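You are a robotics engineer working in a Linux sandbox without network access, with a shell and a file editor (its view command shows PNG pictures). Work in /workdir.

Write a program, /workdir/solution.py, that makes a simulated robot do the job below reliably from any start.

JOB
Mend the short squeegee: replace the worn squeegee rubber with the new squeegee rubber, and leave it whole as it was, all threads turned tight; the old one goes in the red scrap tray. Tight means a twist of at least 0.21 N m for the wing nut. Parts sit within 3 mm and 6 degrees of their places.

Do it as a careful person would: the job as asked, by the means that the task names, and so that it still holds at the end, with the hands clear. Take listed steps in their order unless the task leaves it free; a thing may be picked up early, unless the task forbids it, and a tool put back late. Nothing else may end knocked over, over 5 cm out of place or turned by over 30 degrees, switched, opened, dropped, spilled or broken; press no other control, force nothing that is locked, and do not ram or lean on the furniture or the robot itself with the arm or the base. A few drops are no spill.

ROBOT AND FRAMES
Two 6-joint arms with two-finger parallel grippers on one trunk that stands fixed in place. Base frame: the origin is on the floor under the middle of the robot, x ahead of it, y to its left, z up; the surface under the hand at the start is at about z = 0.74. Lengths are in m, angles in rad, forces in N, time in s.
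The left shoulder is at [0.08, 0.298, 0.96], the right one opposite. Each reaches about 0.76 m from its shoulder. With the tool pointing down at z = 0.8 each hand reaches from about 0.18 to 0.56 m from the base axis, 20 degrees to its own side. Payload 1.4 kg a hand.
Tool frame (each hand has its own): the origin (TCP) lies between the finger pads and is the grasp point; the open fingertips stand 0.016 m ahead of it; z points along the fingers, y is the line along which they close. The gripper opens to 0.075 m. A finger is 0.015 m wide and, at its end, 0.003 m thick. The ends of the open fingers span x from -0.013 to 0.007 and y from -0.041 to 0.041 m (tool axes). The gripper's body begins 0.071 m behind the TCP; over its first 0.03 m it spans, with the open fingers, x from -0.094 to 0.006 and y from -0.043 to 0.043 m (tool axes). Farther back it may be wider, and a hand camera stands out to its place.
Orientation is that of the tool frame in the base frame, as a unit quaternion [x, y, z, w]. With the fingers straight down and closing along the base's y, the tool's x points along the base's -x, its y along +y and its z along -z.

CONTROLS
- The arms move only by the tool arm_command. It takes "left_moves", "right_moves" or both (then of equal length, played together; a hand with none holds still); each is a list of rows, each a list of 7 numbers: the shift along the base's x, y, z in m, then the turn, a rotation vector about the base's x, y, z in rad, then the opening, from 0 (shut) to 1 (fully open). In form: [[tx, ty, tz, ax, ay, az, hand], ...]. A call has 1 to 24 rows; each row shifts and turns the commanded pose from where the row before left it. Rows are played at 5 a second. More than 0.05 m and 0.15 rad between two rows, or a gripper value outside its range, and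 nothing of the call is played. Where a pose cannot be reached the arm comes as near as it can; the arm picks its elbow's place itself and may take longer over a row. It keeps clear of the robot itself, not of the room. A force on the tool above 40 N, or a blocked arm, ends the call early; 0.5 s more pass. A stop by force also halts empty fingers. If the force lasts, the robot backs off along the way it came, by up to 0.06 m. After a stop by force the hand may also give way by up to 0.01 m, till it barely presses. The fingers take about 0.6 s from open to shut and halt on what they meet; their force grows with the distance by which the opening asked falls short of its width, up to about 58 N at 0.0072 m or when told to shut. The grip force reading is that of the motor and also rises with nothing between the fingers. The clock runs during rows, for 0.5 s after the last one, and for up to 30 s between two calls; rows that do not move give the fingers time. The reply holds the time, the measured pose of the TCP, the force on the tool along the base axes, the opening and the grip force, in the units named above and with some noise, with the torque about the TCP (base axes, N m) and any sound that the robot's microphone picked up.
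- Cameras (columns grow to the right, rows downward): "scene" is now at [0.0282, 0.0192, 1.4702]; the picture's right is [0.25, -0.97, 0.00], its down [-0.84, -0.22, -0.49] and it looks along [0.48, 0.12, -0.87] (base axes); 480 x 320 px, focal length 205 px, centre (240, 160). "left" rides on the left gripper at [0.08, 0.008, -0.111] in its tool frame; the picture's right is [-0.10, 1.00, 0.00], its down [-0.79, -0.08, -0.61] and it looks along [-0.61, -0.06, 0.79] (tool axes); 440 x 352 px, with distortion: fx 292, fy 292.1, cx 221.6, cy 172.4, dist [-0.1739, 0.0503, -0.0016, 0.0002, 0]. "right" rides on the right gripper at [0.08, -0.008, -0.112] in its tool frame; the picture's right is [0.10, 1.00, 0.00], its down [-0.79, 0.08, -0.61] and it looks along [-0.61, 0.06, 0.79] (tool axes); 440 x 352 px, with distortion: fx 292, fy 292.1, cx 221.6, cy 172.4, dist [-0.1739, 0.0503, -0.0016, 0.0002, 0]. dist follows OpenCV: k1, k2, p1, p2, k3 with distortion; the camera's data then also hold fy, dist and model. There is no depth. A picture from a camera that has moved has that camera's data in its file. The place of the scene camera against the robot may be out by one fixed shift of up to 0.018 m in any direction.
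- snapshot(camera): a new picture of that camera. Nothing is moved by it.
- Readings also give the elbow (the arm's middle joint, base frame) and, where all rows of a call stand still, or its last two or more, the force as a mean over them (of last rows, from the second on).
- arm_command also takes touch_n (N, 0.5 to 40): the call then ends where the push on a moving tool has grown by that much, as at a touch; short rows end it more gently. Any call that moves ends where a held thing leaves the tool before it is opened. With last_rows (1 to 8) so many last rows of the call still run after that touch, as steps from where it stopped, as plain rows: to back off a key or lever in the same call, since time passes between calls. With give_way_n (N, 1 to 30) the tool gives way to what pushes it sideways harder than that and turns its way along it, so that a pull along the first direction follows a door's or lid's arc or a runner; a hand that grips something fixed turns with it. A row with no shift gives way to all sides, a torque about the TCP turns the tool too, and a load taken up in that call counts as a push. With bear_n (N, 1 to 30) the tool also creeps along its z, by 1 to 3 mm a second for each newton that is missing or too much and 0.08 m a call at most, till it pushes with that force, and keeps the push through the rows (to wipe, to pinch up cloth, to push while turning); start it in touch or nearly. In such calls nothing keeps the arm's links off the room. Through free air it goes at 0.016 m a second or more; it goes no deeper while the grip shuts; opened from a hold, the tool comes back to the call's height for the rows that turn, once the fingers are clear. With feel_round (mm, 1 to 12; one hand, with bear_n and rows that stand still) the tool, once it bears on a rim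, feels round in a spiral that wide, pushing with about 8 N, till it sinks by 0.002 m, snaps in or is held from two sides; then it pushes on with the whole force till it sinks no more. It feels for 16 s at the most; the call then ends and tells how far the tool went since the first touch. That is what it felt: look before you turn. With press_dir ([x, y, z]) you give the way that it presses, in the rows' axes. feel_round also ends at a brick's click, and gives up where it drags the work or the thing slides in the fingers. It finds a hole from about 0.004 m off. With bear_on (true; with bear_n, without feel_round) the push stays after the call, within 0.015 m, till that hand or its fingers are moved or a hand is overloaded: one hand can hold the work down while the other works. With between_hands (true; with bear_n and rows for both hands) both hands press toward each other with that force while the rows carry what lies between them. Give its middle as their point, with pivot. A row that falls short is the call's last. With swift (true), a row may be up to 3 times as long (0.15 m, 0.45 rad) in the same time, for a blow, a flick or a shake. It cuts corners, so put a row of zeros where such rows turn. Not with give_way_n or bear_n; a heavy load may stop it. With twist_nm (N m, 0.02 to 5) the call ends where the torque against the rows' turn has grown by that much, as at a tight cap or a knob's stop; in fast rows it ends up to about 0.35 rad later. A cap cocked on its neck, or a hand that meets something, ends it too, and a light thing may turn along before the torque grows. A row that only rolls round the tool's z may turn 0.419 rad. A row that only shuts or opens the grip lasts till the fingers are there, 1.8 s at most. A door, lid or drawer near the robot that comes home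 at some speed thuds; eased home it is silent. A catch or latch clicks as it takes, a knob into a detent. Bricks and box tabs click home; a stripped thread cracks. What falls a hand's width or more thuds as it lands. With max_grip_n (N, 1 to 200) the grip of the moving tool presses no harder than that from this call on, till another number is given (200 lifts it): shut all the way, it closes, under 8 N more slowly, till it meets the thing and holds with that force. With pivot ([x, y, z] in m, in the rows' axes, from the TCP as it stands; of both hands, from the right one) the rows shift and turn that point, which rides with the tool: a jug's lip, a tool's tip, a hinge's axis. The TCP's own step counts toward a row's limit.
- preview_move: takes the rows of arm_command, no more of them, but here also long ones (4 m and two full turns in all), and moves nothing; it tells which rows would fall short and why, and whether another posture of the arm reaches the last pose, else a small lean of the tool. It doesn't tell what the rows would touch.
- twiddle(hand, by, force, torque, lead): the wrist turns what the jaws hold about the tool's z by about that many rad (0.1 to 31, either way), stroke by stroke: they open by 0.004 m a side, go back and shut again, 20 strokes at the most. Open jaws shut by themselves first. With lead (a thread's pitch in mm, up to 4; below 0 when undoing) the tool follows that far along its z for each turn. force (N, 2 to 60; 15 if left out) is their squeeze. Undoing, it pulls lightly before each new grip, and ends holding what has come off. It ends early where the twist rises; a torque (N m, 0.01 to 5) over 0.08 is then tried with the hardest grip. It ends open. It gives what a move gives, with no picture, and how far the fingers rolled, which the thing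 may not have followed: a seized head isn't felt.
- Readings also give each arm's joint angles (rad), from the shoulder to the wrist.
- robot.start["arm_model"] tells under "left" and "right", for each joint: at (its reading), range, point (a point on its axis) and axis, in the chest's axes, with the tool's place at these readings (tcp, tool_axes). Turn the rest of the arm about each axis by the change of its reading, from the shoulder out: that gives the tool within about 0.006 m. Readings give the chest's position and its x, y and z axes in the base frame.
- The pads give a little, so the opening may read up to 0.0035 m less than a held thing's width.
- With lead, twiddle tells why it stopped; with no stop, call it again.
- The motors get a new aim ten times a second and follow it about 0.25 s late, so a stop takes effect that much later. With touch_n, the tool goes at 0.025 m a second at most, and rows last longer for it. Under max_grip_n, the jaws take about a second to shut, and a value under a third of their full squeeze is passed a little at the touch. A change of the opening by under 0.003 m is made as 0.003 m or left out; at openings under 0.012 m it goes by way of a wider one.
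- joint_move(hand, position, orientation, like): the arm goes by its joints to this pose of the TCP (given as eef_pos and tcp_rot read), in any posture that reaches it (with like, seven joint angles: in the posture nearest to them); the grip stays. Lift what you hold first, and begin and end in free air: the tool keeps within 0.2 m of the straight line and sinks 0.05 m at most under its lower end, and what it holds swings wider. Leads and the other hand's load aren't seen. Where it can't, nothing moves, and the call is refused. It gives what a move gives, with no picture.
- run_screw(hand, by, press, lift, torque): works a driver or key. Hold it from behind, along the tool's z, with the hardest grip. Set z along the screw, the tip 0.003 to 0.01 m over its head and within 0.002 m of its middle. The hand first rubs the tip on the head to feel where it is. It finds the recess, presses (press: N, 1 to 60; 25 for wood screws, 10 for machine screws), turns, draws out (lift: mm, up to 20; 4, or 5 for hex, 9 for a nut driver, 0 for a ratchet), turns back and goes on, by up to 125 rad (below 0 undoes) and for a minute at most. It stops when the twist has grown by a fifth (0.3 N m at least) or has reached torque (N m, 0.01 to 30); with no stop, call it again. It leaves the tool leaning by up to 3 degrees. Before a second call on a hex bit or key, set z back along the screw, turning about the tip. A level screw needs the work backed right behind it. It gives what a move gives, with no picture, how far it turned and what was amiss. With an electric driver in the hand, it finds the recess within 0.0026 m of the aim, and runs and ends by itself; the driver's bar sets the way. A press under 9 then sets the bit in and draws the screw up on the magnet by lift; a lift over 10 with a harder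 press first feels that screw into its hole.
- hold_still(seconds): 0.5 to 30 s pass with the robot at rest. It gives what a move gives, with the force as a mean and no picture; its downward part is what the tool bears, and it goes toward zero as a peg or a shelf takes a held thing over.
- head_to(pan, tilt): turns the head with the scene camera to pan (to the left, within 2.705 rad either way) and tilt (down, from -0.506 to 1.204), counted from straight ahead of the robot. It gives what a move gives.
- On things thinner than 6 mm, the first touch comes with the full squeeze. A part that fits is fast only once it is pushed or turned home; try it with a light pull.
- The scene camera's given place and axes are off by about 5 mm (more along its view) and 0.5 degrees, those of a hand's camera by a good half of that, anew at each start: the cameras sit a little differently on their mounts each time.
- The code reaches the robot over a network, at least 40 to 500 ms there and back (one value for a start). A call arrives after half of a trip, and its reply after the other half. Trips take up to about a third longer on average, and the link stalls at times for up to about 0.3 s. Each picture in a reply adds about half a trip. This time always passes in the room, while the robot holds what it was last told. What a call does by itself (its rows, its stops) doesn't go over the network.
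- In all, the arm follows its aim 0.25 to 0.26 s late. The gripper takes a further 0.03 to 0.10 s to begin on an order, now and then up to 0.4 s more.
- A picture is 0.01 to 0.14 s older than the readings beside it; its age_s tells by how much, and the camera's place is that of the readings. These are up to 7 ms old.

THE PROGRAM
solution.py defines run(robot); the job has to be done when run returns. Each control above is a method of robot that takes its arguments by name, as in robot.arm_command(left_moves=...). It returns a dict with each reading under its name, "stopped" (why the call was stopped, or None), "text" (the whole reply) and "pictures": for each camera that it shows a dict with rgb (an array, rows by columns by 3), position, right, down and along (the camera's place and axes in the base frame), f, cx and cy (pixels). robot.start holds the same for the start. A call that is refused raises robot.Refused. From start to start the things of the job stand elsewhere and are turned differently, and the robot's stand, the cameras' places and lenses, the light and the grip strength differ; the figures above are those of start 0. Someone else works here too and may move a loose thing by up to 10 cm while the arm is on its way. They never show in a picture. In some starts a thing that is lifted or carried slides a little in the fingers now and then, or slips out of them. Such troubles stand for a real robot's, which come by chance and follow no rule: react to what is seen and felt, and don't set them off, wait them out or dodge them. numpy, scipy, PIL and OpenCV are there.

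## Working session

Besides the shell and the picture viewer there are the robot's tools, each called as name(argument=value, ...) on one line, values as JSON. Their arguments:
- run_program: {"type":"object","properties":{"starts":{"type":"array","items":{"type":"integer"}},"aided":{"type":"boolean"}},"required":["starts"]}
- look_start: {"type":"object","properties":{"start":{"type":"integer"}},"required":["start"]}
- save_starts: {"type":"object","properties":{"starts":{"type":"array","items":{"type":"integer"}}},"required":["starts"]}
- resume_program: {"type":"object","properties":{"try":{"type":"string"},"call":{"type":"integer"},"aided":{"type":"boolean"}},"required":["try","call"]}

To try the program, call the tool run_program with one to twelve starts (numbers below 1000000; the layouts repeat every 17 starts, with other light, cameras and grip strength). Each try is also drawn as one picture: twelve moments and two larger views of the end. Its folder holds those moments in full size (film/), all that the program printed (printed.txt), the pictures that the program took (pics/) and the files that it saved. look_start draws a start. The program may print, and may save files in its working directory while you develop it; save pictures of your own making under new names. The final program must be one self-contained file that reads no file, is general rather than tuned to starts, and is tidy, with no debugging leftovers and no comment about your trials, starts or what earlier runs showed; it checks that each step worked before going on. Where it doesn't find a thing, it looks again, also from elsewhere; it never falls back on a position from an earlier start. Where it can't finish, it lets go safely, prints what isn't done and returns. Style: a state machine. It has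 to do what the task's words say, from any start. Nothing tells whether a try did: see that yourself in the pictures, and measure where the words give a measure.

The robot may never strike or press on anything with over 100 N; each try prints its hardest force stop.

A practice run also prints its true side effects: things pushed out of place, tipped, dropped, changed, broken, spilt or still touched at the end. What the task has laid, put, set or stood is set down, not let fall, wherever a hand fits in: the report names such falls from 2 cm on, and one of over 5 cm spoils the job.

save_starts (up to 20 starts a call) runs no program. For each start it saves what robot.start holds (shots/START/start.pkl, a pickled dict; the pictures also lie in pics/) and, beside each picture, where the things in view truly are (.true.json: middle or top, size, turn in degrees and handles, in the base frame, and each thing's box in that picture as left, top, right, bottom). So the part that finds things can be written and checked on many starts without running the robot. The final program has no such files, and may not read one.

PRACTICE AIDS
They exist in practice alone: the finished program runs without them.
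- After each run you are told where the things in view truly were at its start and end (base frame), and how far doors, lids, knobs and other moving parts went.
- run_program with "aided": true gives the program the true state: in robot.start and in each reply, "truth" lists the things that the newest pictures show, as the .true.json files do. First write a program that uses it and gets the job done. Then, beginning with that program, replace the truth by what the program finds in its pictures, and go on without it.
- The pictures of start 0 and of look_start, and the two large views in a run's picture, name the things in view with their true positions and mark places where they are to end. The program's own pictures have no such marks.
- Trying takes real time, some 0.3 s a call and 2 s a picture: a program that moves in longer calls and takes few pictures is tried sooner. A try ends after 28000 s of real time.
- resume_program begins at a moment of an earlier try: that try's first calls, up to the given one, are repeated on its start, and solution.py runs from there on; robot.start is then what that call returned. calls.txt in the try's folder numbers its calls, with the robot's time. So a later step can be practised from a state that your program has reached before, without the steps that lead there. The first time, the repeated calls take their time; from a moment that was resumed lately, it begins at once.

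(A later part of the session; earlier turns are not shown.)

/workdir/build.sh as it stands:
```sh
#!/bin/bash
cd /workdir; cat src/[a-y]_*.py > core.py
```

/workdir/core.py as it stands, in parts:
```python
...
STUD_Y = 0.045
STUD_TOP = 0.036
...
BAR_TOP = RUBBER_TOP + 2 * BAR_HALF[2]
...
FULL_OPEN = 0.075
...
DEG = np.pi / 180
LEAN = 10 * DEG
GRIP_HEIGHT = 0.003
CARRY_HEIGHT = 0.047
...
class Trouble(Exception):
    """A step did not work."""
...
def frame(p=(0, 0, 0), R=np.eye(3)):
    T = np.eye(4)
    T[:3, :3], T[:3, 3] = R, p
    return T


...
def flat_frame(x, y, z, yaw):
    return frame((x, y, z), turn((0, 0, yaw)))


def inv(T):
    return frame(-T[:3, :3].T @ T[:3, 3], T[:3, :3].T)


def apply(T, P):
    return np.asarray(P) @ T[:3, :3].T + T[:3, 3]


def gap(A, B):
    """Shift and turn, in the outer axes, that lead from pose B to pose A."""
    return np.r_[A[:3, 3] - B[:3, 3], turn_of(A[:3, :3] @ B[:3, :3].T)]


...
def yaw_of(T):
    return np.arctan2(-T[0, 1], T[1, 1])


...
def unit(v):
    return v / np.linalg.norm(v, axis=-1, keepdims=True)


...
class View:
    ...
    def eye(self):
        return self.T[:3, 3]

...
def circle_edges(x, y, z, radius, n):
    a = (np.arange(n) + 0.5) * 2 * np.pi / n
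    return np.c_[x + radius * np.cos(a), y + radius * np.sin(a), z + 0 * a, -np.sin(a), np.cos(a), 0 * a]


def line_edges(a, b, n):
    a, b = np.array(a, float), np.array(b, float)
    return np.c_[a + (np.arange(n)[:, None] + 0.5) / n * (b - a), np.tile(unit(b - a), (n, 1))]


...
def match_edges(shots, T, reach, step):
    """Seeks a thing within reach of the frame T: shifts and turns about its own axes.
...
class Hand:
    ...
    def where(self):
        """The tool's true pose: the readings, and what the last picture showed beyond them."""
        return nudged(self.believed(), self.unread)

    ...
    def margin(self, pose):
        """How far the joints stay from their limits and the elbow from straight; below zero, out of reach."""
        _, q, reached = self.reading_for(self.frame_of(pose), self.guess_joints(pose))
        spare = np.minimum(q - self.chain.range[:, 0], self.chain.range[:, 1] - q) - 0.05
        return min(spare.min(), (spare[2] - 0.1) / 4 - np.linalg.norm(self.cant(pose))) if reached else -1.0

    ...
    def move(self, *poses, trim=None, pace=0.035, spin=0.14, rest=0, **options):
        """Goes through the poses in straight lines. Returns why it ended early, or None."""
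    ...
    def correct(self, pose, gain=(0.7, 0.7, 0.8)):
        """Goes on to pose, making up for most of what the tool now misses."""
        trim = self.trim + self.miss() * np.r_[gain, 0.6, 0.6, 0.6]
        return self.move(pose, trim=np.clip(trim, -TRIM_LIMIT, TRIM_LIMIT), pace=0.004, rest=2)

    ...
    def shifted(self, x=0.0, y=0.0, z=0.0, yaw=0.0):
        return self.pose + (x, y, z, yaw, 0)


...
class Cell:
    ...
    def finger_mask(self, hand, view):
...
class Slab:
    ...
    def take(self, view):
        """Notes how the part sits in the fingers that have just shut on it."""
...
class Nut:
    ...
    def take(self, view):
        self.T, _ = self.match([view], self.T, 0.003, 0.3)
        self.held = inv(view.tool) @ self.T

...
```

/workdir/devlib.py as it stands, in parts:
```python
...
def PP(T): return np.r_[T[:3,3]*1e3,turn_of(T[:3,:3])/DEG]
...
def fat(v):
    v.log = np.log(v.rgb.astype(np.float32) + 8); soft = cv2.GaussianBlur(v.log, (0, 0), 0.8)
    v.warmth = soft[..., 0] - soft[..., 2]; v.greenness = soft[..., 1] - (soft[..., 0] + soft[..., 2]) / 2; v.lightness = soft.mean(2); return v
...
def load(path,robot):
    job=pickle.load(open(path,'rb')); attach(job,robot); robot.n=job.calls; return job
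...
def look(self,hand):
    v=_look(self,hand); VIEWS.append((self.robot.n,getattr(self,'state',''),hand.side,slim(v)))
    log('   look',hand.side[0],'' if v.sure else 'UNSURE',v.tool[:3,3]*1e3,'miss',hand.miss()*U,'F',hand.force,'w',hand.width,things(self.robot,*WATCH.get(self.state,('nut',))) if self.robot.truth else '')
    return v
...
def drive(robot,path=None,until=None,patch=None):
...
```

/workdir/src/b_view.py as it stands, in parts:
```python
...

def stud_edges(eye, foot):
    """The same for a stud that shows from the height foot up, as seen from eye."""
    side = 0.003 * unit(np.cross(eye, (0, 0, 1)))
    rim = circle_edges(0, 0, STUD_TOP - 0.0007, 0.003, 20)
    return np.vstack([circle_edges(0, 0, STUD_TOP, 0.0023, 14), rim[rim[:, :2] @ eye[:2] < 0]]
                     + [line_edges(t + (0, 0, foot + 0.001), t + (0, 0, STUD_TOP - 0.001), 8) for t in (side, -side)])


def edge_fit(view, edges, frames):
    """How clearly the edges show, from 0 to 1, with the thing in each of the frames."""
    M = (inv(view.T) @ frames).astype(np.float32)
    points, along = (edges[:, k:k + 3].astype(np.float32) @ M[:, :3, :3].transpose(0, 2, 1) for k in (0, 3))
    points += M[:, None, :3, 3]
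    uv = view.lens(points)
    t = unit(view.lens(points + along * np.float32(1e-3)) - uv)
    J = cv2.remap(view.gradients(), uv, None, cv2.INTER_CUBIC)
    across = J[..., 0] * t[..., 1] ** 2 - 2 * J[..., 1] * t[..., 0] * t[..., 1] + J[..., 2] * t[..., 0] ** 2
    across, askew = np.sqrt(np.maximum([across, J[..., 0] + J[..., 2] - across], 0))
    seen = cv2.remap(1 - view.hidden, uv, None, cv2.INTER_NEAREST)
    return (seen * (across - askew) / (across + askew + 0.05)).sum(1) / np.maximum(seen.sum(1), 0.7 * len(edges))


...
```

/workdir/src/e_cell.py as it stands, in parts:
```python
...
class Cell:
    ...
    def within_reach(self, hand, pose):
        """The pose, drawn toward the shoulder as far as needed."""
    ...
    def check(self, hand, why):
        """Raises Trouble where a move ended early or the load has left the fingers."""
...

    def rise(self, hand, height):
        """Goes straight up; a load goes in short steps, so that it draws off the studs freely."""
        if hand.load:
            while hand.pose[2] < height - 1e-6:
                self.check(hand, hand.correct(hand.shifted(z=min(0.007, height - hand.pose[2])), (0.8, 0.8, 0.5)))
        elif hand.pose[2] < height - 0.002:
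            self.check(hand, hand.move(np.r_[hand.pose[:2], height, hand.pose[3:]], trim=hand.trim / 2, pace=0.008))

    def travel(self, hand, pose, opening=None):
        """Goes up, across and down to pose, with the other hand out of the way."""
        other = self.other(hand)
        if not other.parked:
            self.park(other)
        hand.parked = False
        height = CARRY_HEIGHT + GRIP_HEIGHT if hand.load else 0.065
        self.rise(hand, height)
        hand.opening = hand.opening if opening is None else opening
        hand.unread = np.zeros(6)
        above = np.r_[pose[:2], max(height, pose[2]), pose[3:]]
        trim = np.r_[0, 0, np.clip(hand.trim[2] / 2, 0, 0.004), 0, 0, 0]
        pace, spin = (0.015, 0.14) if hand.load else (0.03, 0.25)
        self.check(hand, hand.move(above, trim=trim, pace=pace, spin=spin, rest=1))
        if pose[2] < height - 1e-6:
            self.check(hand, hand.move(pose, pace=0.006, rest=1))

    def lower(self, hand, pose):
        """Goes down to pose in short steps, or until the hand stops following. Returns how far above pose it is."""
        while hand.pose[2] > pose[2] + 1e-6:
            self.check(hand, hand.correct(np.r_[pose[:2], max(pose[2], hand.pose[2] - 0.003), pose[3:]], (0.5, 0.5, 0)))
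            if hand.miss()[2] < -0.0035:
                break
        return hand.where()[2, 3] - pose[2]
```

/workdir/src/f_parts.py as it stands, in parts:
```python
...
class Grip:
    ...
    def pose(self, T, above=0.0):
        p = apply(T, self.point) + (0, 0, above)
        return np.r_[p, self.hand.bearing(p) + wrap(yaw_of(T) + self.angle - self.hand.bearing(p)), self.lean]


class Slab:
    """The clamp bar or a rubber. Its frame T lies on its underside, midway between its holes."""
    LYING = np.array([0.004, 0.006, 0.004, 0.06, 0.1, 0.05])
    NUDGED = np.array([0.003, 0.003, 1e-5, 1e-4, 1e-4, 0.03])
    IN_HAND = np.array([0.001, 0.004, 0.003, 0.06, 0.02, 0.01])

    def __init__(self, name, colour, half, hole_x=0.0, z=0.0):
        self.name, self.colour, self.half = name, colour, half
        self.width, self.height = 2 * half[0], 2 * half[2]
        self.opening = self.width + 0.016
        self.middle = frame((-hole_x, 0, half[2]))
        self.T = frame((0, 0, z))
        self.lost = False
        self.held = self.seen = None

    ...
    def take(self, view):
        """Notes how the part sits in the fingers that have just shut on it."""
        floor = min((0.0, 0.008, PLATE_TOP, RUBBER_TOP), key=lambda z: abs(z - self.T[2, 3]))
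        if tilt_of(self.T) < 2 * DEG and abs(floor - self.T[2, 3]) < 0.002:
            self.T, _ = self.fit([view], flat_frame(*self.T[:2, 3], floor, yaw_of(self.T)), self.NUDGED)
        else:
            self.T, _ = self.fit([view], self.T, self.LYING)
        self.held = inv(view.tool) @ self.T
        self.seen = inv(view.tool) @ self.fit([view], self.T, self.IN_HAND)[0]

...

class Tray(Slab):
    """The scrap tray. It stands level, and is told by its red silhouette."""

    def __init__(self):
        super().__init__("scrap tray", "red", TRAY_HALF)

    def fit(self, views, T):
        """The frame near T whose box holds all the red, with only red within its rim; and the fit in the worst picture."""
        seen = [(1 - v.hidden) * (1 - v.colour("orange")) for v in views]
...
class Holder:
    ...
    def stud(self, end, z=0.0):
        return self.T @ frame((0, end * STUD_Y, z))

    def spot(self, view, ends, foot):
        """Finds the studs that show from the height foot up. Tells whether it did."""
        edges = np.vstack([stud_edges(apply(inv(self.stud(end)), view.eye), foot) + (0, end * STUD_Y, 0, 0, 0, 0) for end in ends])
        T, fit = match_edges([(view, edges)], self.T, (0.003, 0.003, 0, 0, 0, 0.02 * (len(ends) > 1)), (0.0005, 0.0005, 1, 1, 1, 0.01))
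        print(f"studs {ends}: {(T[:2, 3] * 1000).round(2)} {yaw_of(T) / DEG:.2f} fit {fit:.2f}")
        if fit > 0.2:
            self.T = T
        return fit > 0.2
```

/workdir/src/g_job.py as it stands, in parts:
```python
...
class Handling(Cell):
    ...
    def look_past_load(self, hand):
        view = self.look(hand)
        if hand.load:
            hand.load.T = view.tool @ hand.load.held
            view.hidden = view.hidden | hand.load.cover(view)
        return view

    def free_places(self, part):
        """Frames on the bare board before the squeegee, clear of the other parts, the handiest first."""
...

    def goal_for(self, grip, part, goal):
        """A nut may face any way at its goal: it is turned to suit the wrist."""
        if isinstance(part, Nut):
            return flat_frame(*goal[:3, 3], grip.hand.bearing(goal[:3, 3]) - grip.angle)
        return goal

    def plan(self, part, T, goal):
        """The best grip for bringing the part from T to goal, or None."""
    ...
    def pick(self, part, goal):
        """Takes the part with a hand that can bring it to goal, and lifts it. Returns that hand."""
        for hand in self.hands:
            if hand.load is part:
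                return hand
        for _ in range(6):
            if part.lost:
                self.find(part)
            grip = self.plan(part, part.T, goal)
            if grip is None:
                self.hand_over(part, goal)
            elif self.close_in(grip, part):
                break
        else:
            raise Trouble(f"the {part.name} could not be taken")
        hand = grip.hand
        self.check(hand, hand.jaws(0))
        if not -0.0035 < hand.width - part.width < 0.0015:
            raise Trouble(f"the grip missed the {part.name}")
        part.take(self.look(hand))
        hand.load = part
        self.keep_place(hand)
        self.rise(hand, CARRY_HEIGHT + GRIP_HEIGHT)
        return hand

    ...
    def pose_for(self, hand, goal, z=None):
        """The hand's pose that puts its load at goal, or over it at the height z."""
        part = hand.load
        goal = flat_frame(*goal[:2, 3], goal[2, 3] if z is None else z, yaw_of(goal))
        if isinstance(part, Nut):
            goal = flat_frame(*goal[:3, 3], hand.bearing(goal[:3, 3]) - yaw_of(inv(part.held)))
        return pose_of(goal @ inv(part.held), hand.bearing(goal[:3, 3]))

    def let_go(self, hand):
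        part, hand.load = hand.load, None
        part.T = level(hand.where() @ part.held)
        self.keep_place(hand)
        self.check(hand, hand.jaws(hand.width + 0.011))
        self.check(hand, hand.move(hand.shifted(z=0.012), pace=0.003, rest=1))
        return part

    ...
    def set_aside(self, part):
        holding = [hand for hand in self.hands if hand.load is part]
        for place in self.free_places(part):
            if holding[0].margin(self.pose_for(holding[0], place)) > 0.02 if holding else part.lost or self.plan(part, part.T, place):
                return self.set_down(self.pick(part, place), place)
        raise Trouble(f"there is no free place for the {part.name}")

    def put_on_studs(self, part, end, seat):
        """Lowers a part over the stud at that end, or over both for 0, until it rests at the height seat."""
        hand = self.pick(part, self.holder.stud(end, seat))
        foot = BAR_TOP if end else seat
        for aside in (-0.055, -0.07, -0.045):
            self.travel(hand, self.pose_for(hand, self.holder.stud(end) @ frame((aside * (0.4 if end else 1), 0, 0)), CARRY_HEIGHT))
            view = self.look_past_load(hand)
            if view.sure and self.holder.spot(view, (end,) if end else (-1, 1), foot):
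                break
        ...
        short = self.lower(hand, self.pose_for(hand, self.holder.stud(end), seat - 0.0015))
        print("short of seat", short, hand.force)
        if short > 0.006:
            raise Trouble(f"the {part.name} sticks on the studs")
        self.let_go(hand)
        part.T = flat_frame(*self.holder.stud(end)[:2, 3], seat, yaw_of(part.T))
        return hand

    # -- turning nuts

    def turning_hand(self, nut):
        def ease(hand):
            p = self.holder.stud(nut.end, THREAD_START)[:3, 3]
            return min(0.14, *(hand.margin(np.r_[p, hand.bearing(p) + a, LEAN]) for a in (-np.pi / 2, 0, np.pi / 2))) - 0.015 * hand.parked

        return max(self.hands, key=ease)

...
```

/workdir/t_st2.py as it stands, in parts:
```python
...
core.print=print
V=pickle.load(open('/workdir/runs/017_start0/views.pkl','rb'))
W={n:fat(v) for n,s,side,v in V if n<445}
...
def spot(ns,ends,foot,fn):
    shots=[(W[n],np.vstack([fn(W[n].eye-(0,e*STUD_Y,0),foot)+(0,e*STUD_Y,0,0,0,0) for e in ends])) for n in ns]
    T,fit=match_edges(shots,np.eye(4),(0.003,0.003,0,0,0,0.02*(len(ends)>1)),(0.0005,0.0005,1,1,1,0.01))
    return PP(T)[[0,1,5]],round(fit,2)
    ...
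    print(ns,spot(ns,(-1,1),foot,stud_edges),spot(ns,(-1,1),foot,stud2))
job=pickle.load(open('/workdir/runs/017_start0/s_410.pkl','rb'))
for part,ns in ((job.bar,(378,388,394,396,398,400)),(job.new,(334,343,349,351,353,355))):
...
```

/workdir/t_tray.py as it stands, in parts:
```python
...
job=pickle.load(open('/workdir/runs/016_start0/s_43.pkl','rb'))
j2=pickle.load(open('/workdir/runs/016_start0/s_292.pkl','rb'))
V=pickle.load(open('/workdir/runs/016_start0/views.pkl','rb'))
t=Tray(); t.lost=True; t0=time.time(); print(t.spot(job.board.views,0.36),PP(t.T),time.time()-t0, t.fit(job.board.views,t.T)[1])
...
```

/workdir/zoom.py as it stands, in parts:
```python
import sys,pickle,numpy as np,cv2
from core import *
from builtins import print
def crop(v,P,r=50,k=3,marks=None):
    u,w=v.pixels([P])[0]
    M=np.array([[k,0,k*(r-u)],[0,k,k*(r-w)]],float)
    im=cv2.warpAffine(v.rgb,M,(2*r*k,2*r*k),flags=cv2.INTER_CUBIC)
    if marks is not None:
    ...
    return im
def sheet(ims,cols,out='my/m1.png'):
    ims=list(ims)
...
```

View /workdir/my/m1.png

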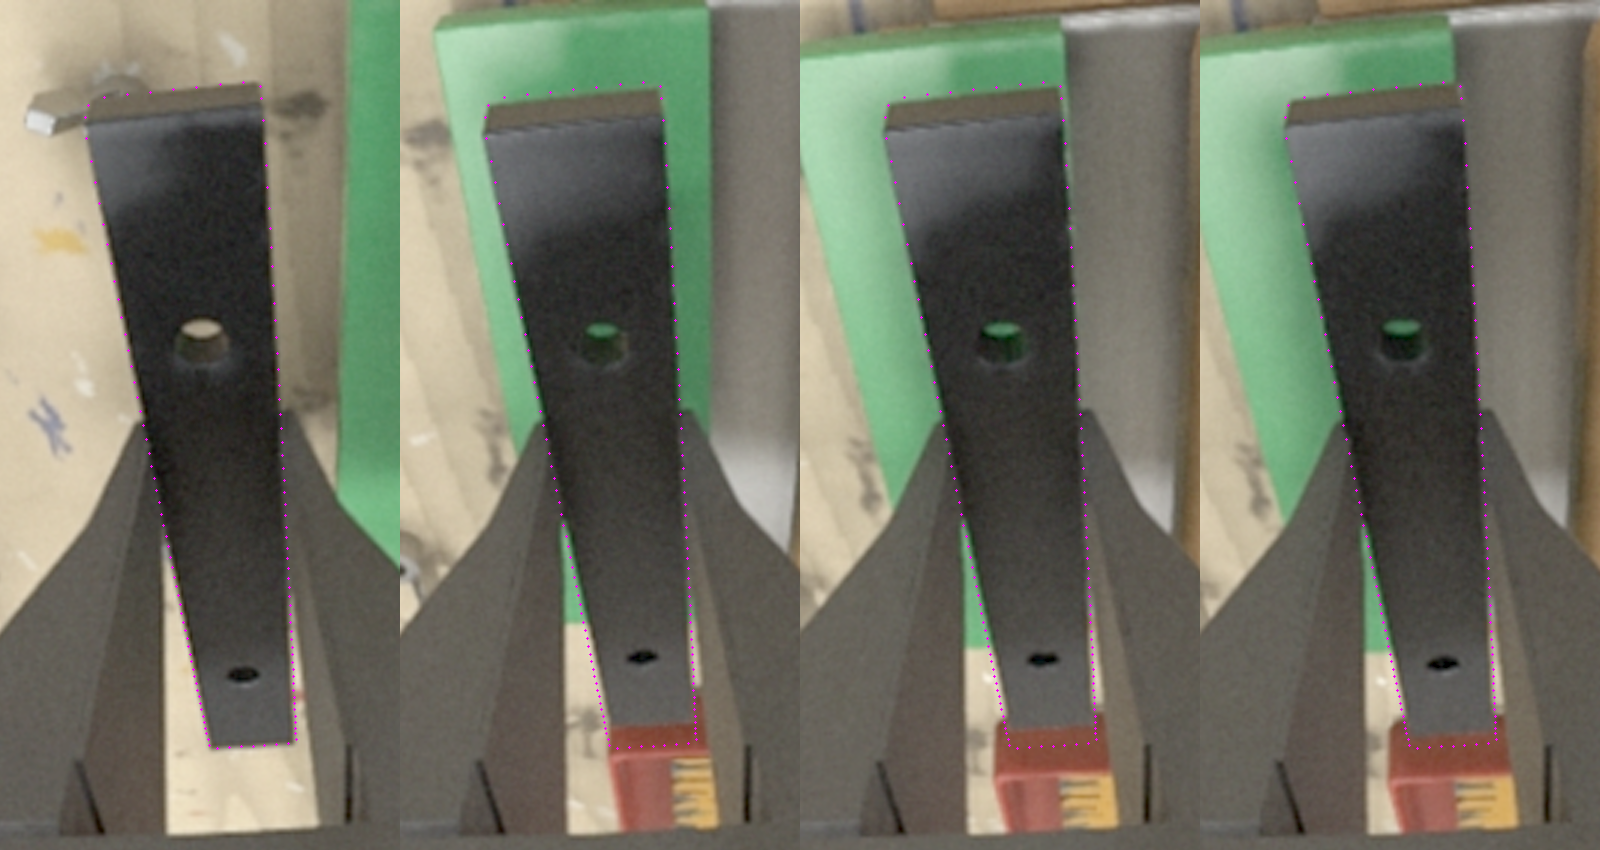

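```bash
cd /workdir && cat > t_sl.py <<'E'
import os; os.chdir('/workdir/my')
import sys,itertools; sys.path.insert(0,'/workdir')
from devlib import *
from zoom import *
def edges(part,eye):
    x,y=part.half[:2]; m=part.middle[0,3]; h=part.height; near=np.sign(eye[1])
    E=[line_edges((m-x,s*y,z),(m+x,s*y,z),10) for s,z in ((-1,h),(1,h),(near,0))]
    E+=[line_edges((m+s*x,-y,h),(m+s*x,y,h),10) for s in (-1,1)]
    E+=[circle_edges(0,s*STUD_Y,h,0.0036,14) for s in (-1,1)]
    return np.vstack(E)
def seat(part,v,T,ry):
    p=apply(inv(T),v.tool[:3,3])+(0,0,0.002)
    E=edges(part,apply(inv(T),v.eye))-np.r_[p,0,0,0]
    F,fit=match_edges([(v,E)],T@frame(p),(0,ry,0.003,0.25,0,0),(1,0.001,0.001,0.02,1,1))
    return PP(inv(T@frame(p))@F)[[1,2,3]],round(fit,2)
V=pickle.load(open('/workdir/runs/017_start0/views.pkl','rb'))
W={n:fat(v) for n,s,side,v in V if n<445}
job=pickle.load(open('/workdir/runs/017_start0/s_410.pkl','rb'))
j0=pickle.load(open('/workdir/runs/017_start0/s_324.pkl','rb'))
old=j0.old; old.T=flat_frame(-0.001,0,0.006,0); old.take(W[304])
for part,ns in ((job.bar,(378,388,394,396,398,400)),(job.new,(334,343,349,351,353,355)),(old,(304,312,314,317))):
  for n in ns:
    v=W[n]; t0=time.time(); print(n,seat(part,v,v.tool@part.held,0),seat(part,v,v.tool@part.held,0.008),round(time.time()-t0,2))
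V=pickle.load(open('/workdir/runs/016_start0/views.pkl','rb'))
W={n:fat(v) for n,s,side,v in V if 240<n<400}
j2=pickle.load(open('/workdir/runs/016_start0/s_292.pkl','rb')); h=j2.hands[1]
print([(n,s,side) for n,s,side,v in V if 260<n<294])
for n,v in W.items():
    h.width=0.044 if 303<=n<398 else 0.061
    h.camera_shift=inv(v.T@inv(h.mount))@v.tool
    if n>292: v.hidden=j2.finger_mask(h,v)
part=j2.old; part.spot([W[301]]); part.take(W[303])
for n in W:
    if 303<=n<398: v=W[n]; print(n,seat(part,v,v.tool@part.held,0),seat(part,v,v.tool@part.held,0.008))
E
python t_sl.py
```

```text
378 (array([ 0.  , -0.16, -0.13]), np.float64(0.68)) (array([-0.21, -0.39, -0.25]), np.float64(0.69)) 0.07
388 (array([ 0.  , -0.28, -0.15]), np.float64(0.65)) (array([-1.11, -1.82, -0.76]), np.float64(0.65)) 0.05
394 (array([ 0.  , -1.52,  2.8 ]), np.float64(0.62)) (array([-1.37, -3.37,  1.93]), np.float64(0.64)) 0.06
396 (array([ 0.  , -1.45,  2.44]), np.float64(0.63)) (array([-0.87, -2.63,  1.88]), np.float64(0.64)) 0.06
398 (array([ 0.  , -1.45,  1.26]), np.float64(0.64)) (array([-1.25, -2.99,  0.61]), np.float64(0.66)) 0.07
400 (array([ 0.  , -1.66,  1.68]), np.float64(0.53)) (array([-0.78, -2.65,  1.24]), np.float64(0.54)) 0.06
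334 (array([ 0.  ,  0.24, -0.41]), np.float64(0.72)) (array([-0.52, -0.35, -0.65]), np.float64(0.71)) 0.06
343 (array([ 0.  ,  0.14, -0.28]), np.float64(0.69)) (array([-0.55, -0.65, -0.74]), np.float64(0.69)) 0.05
349 (array([-0.  ,  0.38, -0.11]), np.float64(0.71)) (array([-0.78, -0.71, -0.69]), np.float64(0.71)) 0.05
351 (array([-0.  ,  0.29, -0.2 ]), np.float64(0.7)) (array([-0.42, -0.21, -0.44]), np.float64(0.7)) 0.08
353 (array([ 0.  ,  0.32, -0.21]), np.float64(0.7)) (array([-0.87, -0.74, -0.69]), np.float64(0.7)) 0.08
355 (array([ 0.  ,  0.16, -0.31]), np.float64(0.72)) (array([-0.6 , -0.55, -0.63]), np.float64(0.72)) 0.05
304 (array([ 0.  , -0.77, -0.15]), np.float64(0.46)) (array([-0.58, -1.39, -0.38]), np.float64(0.47)) 0.05
312 (array([ 0.  , -0.4 , -0.52]), np.float64(0.68)) (array([ 0.82,  0.39, -0.24]), np.float64(0.68)) 0.05
314 (array([ 0.  , -0.45,  2.75]), np.float64(0.69)) (array([0.88, 0.35, 3.03]), np.float64(0.7)) 0.05
317 (array([ 0.  , -0.48,  2.75]), np.float64(0.7)) (array([1.48, 0.94, 3.24]), np.float64(0.71)) 0.05
[(266, 'remove_nut', 'left'), (270, 'remove_bar', 'left'), (272, 'remove_bar', 'left'), (274, 'remove_bar', 'left'), (276, 'remove_bar', 'left'), (284, 'remove_bar', 'left'), (292, 'remove_bar', 'left')]
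303 (array([ 0.  , -0.41,  0.32]), np.float64(0.43)) (array([-0.52,  0.19,  0.05]), np.float64(0.43))
312 (array([ 0.  , -0.16,  0.44]), np.float64(0.7)) (array([-1.11,  0.88,  0.  ]), np.float64(0.69))
316 (array([ 0.  , -0.1 ,  0.53]), np.float64(0.72)) (array([-0.97,  0.75,  0.09]), np.float64(0.72))
320 (array([ 0.  , -0.24,  0.41]), np.float64(0.72)) (array([-0.95,  0.71,  0.  ]), np.float64(0.72))
324 (array([ 0.  , -0.14,  0.48]), np.float64(0.68)) (array([-1.  ,  0.81,  0.  ]), np.float64(0.69))
328 (array([ 0.  , -0.14,  0.43]), np.float64(0.7)) (array([-0.53,  0.3 ,  0.18]), np.float64(0.71))
332 (array([ 0.  , -0.14,  0.49]), np.float64(0.72)) (array([-1.02,  0.75,  0.09]), np.float64(0.72))
336 (array([ 0.  , -0.18,  0.41]), np.float64(0.72)) (array([-1.1 ,  0.86,  0.  ]), np.float64(0.72))
340 (array([ 0.  , -0.24,  0.43]), np.float64(0.71)) (array([-0.82,  0.55,  0.09]), np.float64(0.72))
344 (array([ 0.  , -0.18,  0.61]), np.float64(0.7)) (array([-0.99,  0.75,  0.15]), np.float64(0.7))
348 (array([ 0.  , -0.2 ,  0.41]), np.float64(0.71)) (array([-0.53,  0.3 ,  0.2 ]), np.float64(0.7))
352 (array([ 0.  , -0.14,  0.41]), np.float64(0.71)) (array([-1.18,  0.9 ,  0.  ]), np.float64(0.72))
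356 (array([-0.  , -0.24,  0.41]), np.float64(0.7)) (array([-0.95,  0.71,  0.  ]), np.float64(0.71))
360 (array([ 0.  , -0.23,  0.43]), np.float64(0.72)) (array([-0.75,  0.51,  0.14]), np.float64(0.72))
364 (array([ 0.  , -0.2 ,  0.59]), np.float64(0.68)) (array([-1.12,  0.82,  0.09]), np.float64(0.69))
368 (array([ 0.  , -0.16,  0.43]), np.float64(0.73)) (array([-0.53,  0.3 ,  0.15]), np.float64(0.72))
372 (array([ 0.  , -0.24,  0.43]), np.float64(0.72)) (array([-1.16,  0.89, -0.04]), np.float64(0.72))
376 (array([ 0.  , -0.24,  0.39]), np.float64(0.71)) (array([-0.46,  0.14,  0.16]), np.float64(0.71))
380 (array([ 0.  , -0.24,  0.37]), np.float64(0.73)) (array([-0.66,  0.37,  0.09]), np.float64(0.73))
384 (array([ 0.  , -0.76, -3.25]), np.float64(0.72)) (array([-0.62, -0.24, -3.44]), np.float64(0.73))
388 (array([ 0.  , -0.73, -3.25]), np.float64(0.73)) (array([-0.46, -0.35, -3.44]), np.float64(0.73))
392 (array([ 0.  , -0.72, -3.4 ]), np.float64(0.71)) (array([-0.11, -0.66, -3.44]), np.float64(0.71))
```

```bash
cd /workdir && python - <<'E'
def sub(f,a,b):
    s=open(f).read(); assert s.count(a)==1,(f,a,s.count(a)); open(f,'w').write(s.replace(a,b))
def between(f,a,b,new):
    s=open(f).read(); i=s.index(a); j=s.index(b,i) if b else len(s); open(f,'w').write(s[:i]+new+s[j:])
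between('src/b_view.py','def stud_edges','def edge_fit','''def stud_edges(eye, foot):
    """The same for a stud that shows from the height foot up, as seen from eye."""
    side = 0.003 * unit(np.cross(eye, (0, 0, 1)))
    rim, base = circle_edges(0, 0, STUD_TOP - 0.0007, 0.003, 20), circle_edges(0, 0, foot, 0.0033, 16)
    return np.vstack([circle_edges(0, 0, STUD_TOP, 0.0023, 8), rim[rim[:, :2] @ eye[:2] < 0], base[base[:, :2] @ eye[:2] > 0]]
                     + [line_edges(t + (0, 0, foot + 0.001), t + (0, 0, STUD_TOP - 0.001), 10) for t in (side, -side)])


''')
between('src/f_parts.py','''        self.seen = inv(view.tool) @ self.fit''','class Tray','''
    def edges(self, eye):
        """The edges of its top, of its holes and of the end that faces eye."""
        (x, y, _), m, top = self.half, self.middle[0, 3], self.height
        return np.vstack([line_edges((m - x, s * y, z), (m + x, s * y, z), 10) for s, z in ((-1, top), (1, top), (np.sign(eye[1]), 0))]
                         + [line_edges((m + s * x, -y, top), (m + s * x, y, top), 10) for s in (-1, 1)]
                         + [circle_edges(0, s * STUD_Y, top, 0.0036, 14) for s in (-1, 1)])

    def follow(self, view):
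        """Looks how far the part has sunk and swung between the fingers, and allows for it. Tells whether its seat is known."""
        guess, pivot = view.tool @ self.held, inv(self.held)[:3, 3] + (0, 0, 0.002)
        shots = [(view, self.edges(apply(inv(guess), view.eye)) - np.r_[pivot, 0, 0, 0])]
        (T, fit), (shifted, better) = (match_edges(shots, guess @ frame(pivot), (0, along, 0.003, 0.25, 0, 0), (1, 0.002, 0.001, 0.02, 1, 1))
                                       for along in (0, 0.012))
        known = fit > max(0.4, better - 0.07)
        if better > 0.4:
            self.held = inv(view.tool) @ (T if known else shifted) @ frame(-pivot)
        self.T = view.tool @ self.held
        print(f"follow {self.name} {(gap(self.T, guess) * np.repeat([1000, 1 / DEG], 3)).round(1)} {fit:.2f} {better:.2f}")
        return known


''')
sub('src/f_parts.py','''    IN_HAND = np.array([0.001, 0.004, 0.003, 0.06, 0.02, 0.01])
''','')
sub('src/f_parts.py','self.held = self.seen = None','self.held = None')
between('src/f_parts.py','    def spot(self, view, ends, foot):',None,'''    def spot(self, views, ends, foot):
        """Finds the studs that show from the height foot up, in pictures from two sides. Tells whether it did."""
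        shots = [(v, np.vstack([stud_edges(v.eye - (0, end * STUD_Y, 0), foot) + (0, end * STUD_Y, 0, 0, 0, 0) for end in ends]))
                 for v in views]
        T, fit = match_edges(shots, np.eye(4), (0.003, 0.003, 0, 0, 0, 0.02 * (len(ends) > 1)), (0.0005, 0.0005, 1, 1, 1, 0.01))
        print(f"studs {ends}: {(T[:2, 3] * 1000).round(2)} {yaw_of(T) / DEG:.2f} fit {fit:.2f}")
        if fit > 0.25:
            self.T = T
        return fit > 0.25
''')
between('src/e_cell.py','    def rise(self','    def travel(','''    def rise(self, hand, height):
        """Goes straight up to at least that height; a load goes in short steps, so that it draws off the studs freely."""
        if not hand.load and hand.pose[2] < height - 0.002:
            self.check(hand, hand.move(np.r_[hand.pose[:2], height, hand.pose[3:]], trim=hand.trim / 2, pace=0.008))
        for _ in range(12):
            if hand.where()[2, 3] > height - (0.003 if hand.load else 0.01):
                break
            self.check(hand, hand.correct(hand.shifted(z=np.clip(height - hand.pose[2], 0, 0.007)), (0.8, 0.8, 0.5)))

''')
sub('src/g_job.py','''            hand.load.T = view.tool @ hand.load.held
''','''            hand.load.follow(view)
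''')
between('src/g_job.py','    def put_on_studs','    # -- turning nuts','''    def measure_studs(self, hand, end, foot):
        """Finds the stud at that end, or both for 0, from across and from along the squeegee."""
        for height in (0.07, 0.085):
            views = []
            for yaw in (0, -hand.sign * np.pi / 2):
                self.travel(hand, self.within_reach(hand, (0, end * STUD_Y, height, yaw, LEAN)), FULL_OPEN)
                views.append(self.look(hand))
            if all(view.sure for view in views) and self.holder.spot(views, (end,) if end else (-1, 1), foot):
                return
        raise Trouble("the studs were not made out")

    def enter_studs(self, hand, end):
        """Brings the holes of the load onto the tops of the studs; where it lands on them, it tries again a little aside."""
        part = hand.load
        for feeler in self.FEELERS:
            goal = self.holder.stud(end) @ frame((*feeler, 0))
            self.rise(hand, CARRY_HEIGHT + GRIP_HEIGHT)
            self.check(hand, hand.move(self.pose_for(hand, goal, STUD_TOP + 0.016), pace=0.004))
            self.check(hand, hand.move(self.pose_for(hand, goal, STUD_TOP + 0.011), pace=0.004, rest=2))
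            for z in (0.008, 0.0045, 0.0015, -0.003):
                if not part.follow(self.look(hand)) and z > 0.004:
                    return False
                print("over studs", (gap(part.T, goal) * np.repeat([1000, 1 / DEG], 3)).round(2), hand.force)
                self.check(hand, hand.correct(self.pose_for(hand, goal, STUD_TOP + z), (0.8, 0.8, 0.8)))
            if self.lower(hand, self.pose_for(hand, goal, STUD_TOP - 0.005)) < 0.003:
                hand.pose[:2] -= feeler
                return True
        return False

    def put_on_studs(self, part, end, seat):
        """Lowers a part over the stud at that end, or over both for 0, until it rests at the height seat."""
        if not self.holding(part):
            grip = self.plan(part, part.T, self.holder.stud(end, seat))
            self.measure_studs(grip.hand if grip else min(self.hands, key=lambda h: h.parked), end, min(seat, BAR_TOP))
        hand = self.pick(part, self.holder.stud(end, seat))
        if not end:
            self.travel(hand, self.pose_for(hand, self.holder.stud(0) @ frame((-0.04, 0, 0)), CARRY_HEIGHT))
            part.follow(self.look(hand))
        self.travel(hand, self.pose_for(hand, self.holder.stud(end), CARRY_HEIGHT))
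        if not self.enter_studs(hand, end):
            self.set_aside(part)
            raise Trouble(f"the {part.name} did not go onto the studs and was set down")
        short = self.lower(hand, self.pose_for(hand, self.holder.stud(end), seat - 0.0015))
        print("short of seat", short, hand.force)
        if short > 0.006:
            raise Trouble(f"the {part.name} sticks on the studs")
        self.let_go(hand)
        part.T = flat_frame(*self.holder.stud(end)[:2, 3], seat, yaw_of(part.T))
        return hand

''')
sub('src/g_job.py','''        for hand in self.hands:
            if hand.load is part:
                return hand
        for _ in range(6):''','''        if self.holding(part):
            return self.holding(part)
        for _ in range(6):''')
sub('src/g_job.py','''    def goal_for(self''','''    def holding(self, part):
        return next((hand for hand in self.hands if hand.load is part), None)

    def goal_for(self''')
sub('src/g_job.py','''        holding = [hand for hand in self.hands if hand.load is part]
        for place in self.free_places(part):
            if holding[0].margin(self.pose_for(holding[0], place)) > 0.02 if holding else part.lost or self.plan(part, part.T, place):
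''','''        hand = self.holding(part)
        for place in self.free_places(part):
            if hand.margin(self.pose_for(hand, place)) > 0.02 if hand else part.lost or self.plan(part, part.T, place):
''')
E
./build.sh; cat > solution.py <<'E'
import sys; sys.path.insert(0,'/workdir')
from devlib import *
def run(robot): drive(robot,'/workdir/runs/017_start0/s_410.pkl')
E
```

```text
(no output)
```

resume_program(try="017_start0", call=410, aided=true)

```text
start 0: the program ran to its end; ended at 1470 s after 531 calls; force stops 0; side effects: none; picture: runs/018_start0/film.png
truly, at the start (base frame, m): new squeegee rubber middle [0.419, 0.345, 0.761], turned -90.0 degrees; clamp bar middle [0.405, 0.11, 0.768], turned -90.0 degrees; wing nut middle [0.405, 0.155, 0.781], turned -90.0 degrees; wing nut middle [0.405, 0.065, 0.781], turned -90.0 degrees; worn squeegee rubber middle [0.393, 0.11, 0.759], turned -90.0 degrees; red scrap tray top [0.425, -0.13, 0.753], turned -90.0 degrees; red scrap tray middle [0.425, -0.13, 0.761], turned -90.0 degrees; squeegee work board middle [0.375, 0.11, 0.748], turned -90.0 degrees; squeegee holder middle [0.429, 0.11, 0.767], turned -90.0 degrees; squeegee leaflet middle [0.679, 0.192, 0.873], turned -103.0 degrees
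truly, at the end (base frame, m): new squeegee rubber middle [0.394, 0.111, 0.759], turned -90.0 degrees; clamp bar middle [0.406, 0.11, 0.768], turned -89.0 degrees; wing nut middle [0.406, 0.156, 0.781], turned -20.0 degrees; wing nut middle [0.406, 0.066, 0.781], turned 145.0 degrees; worn squeegee rubber middle [0.423, -0.135, 0.757], turned -91.0 degrees; red scrap tray top [0.426, -0.13, 0.753], turned -90.0 degrees; squeegee work board middle [0.375, 0.11, 0.748], turned -90.0 degrees; red scrap tray middle [0.426, -0.13, 0.761], turned -90.0 degrees; squeegee holder middle [0.43, 0.111, 0.767], turned -90.0 degrees; printed yellow t-shirt middle [0.441, 0.72, 0.775], its own corners (two of the hem, then the upper outer ends) [[0.522, 0.715, 0.742], [0.446, 0.697, 0.741], [0.425, 0.818, 0.741], [0.502, 0.647, 0.743]], the middle of its top edge [0.349, 0.773, 0.742], 17% lying open
done {('fit_nut', -1): 1}
```

```bash
cd /workdir; grep -v "look l\|look r" runs/018_start0/dev.txt | cut -c1-170 | head -190
```

```text
[410] === STATE fit_nut -1 clock 0 pics 0 real 0
[415] studs (-1,): [-0.36 -0.2 ] -0.00 fit 0.57
[459] put the wing nuts back: the wing nut did not go onto the studs and was set down
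[460] === STATE fit_nut -1 clock 722.2 pics 13 real 88
[465] studs (-1,): [-0.2  -0.39] -0.00 fit 0.59
[492] over studs [ -1.09   2.83  50.41   0.08   0.55 -32.56] [-2.16  2.02  1.25]
[494] over studs [ -1.77   0.74  44.19   0.03   0.45 -32.54] [-0.7   1.09  2.05]
[496] over studs [ -1.15   0.22  40.16   0.01   0.54 -32.53] [-1.44  1.66  1.31]
[498] over studs [  1.05  -0.3   38.53   0.28  -0.18 -32.03] [0.4  0.46 1.77]
[502] short of seat 0.0006706958122131325 [-3.53  2.33  7.15]
[504] === STATE tighten_nut -1 clock 774.1 pics 26 real 165
[512] nut -1: [ -0.24 -45.54  28.82] -34 fit 0.44
[516] stroke 0 [ 0.7 -0.5 -0.9] [ 0.7 -0.5 -0.9] 0 w 0.0117 F [-1.45  1.66  4.5 ] tw 0.13
[525] stroke 1 [1.6 4.  0.7] [1.6 0.2 0.6] 1 w 0.0117 F [-7.49  4.29  2.24] tw 0.10
[539] stroke 2 [ 1.6 -1.1  3.1] [ 1.6 -1.1  0.3] 1 w 0.0117 F [-1.77  0.26  0.18] tw 0.15
[552] stroke 3 [-0.5  0.5  1.3] [-0.5  0.5  1.3] 0 w 0.0118 F [-0.64 -0.16  0.9 ] tw 0.13
[566] stroke 4 [0.4 0.7 1.5] [ 0.3 -0.5  0.3] 1 w 0.0112 F [-3.58  2.04  0.04] tw 0.12
[580] stroke 5 [-1.3 -0.1  1.4] [-0.4  0.3 -0.2] 1 w 0.0112 F [-2.11  0.6   0.01] tw 0.11
[593] stroke 6 [ 0.7 -0.4 -0.7] [ 0.7 -0.4 -0.7] 0 w 0.0111 F [-5.4   3.28  0.39] tw 0.11
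[606] stroke 7 [ 0.1 -0.9  0.5] [ 0.1 -0.9  0.5] 0 w 0.0112 F [-6.06  5.   -0.17] tw 0.10
[624] nut -1: [  0.66 -45.41  25.13] -103 fit 0.41
[628] stroke 0 [ 0.1 -1.3 -0.1] [ 0.1 -1.3 -0.1] 0 w 0.0117 F [ 0.42 -0.89  1.76] tw 0.09
[634] stroke 1 [-0.6  3.7 -1.4] [0.6 0.5 0.1] 1 w 0.0117 F [-6.31  2.87  3.6 ] tw 0.11
[649] stroke 2 [ 2.2 -0.1  2.4] [-0.5 -0.5  0.7] 2 w 0.0117 F [-4.78  2.72  0.16] tw 0.10
[662] stroke 3 [-0.8  1.3  0.8] [-0.8  1.3  0.8] 0 w 0.0117 F [-4.18  2.2   1.1 ] tw 0.12
[676] stroke 4 [-1.1  2.2  1.4] [-0.7 -0.4  0.4] 2 w 0.0111 F [-5.67  3.63 -2.29] tw 0.10
[689] stroke 5 [ 0.  -0.1 -0.7] [ 0.  -0.1 -0.7] 0 tight 0.3895423458802455 -0.085664066223244
[705] nut -1: [  0.46 -44.83  22.85] -37 fit 0.41
[705] === STATE fit_nut 1 clock 1100.0 pics 34 real 760
[710] studs (1,): [0.32 0.8 ] -0.00 fit 0.62
[731] over studs [ -3.15  -0.78  47.94  -0.02   0.54 -21.04] [0.04 0.47 2.01]
[733] over studs [ -2.11  -0.78  43.44  -0.03   0.47 -20.97] [-1.97  0.44  1.76]
[735] over studs [ -0.35  -0.56  40.35  -0.15   0.13 -20.49] [-0.24 -0.17  1.56]
[737] over studs [ -0.26  -0.1   37.61  -0.12   0.27 -20.41] [-4.41  1.41  1.43]
[741] short of seat 0.0014026918420751502 [-0.85  0.17  5.41]
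[743] === STATE tighten_nut 1 clock 1148.1 pics 44 real 829
[751] nut 1: [ 0.5  45.78 28.97] -19 fit 0.46
[757] stroke 0 [ 1.8 -2.6  1.1] [-1.   0.1  1.3] 2 w 0.0117 F [-3.74  0.88  0.07] tw 0.07
[766] stroke 1 [ 0.3  3.5 -0.3] [-0.6  1.8 -0.5] 1 w 0.0117 F [-1.63 -0.53  5.63] tw 0.10
[779] stroke 2 [0.7 0.6 1.8] [0.2 0.1 0.8] 1 w 0.0117 F [-4.34  0.84  0.07] tw 0.12
[791] stroke 3 [ 0.6 -0.1  1. ] [ 0.6 -0.1  1. ] 0 w 0.0117 F [-2.36  0.1   0.16] tw 0.10
[806] stroke 4 [ 0.9 -0.4  1.7] [-0.5 -0.4 -0.1] 2 w 0.0117 F [-4.47  1.36 -0.18] tw 0.10
[818] stroke 5 [-0.2 -0.2 -0.2] [-0.2 -0.2 -0.2] 0 w 0.0115 F [-3.01 -0.36  0.22] tw 0.12
[831] stroke 6 [-1.3  0.  -0.1] [-1.3  0.  -0.1] 0 w 0.0115 F [-1.33 -1.45  0.47] tw 0.08
[844] stroke 7 [-0.6 -0.4  0.2] [-0.6 -0.4  0.2] 0 w 0.0111 F [-5.03  1.73  0.49] tw 0.10
[863] nut 1: [ 0.23 45.69 25.32] -92 fit 0.37
[867] stroke 0 [-0.3 -1.  -0.4] [-0.3 -1.  -0.4] 0 w 0.0117 F [-2.21  0.26  4.94] tw 0.10
[873] stroke 1 [-0.7  2.4  0.8] [-0.7  1.   0.9] 1 w 0.0117 F [-6.08  1.75  2.7 ] tw 0.11
[886] stroke 2 [-0.2  0.7  1.3] [ 0.8 -0.3  0.4] 1 w 0.0117 F [-5.08  1.75  0.51] tw 0.10
[899] stroke 3 [0.5 0.2 2.1] [ 0.  -0.2  0.4] 1 w 0.0117 F [-0.92  0.26 -0.19] tw 0.11
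[911] stroke 4 [-0.9  0.5 -0.3] [-0.9  0.5 -0.3] 0 w 0.0115 F [-5.34  1.72  1.95] tw 0.12
[924] stroke 5 [-1.6  0.1  0.7] [-1.6  0.1  0.7] 0 tight 0.35913194923169467 -0.08661488100619645
[939] nut 1: [ 0.5  45.75 22.86] -20 fit 0.41
[939] === STATE inspect 1 clock 1466.2 pics 52 real 1280
[941] done: the new rubber is clamped, both wing nuts are tight, and the worn rubber is in the scrap tray
[941] === END done clock 1470.3 pics 52 real 1281 {('fit_nut', -1): 1}
```

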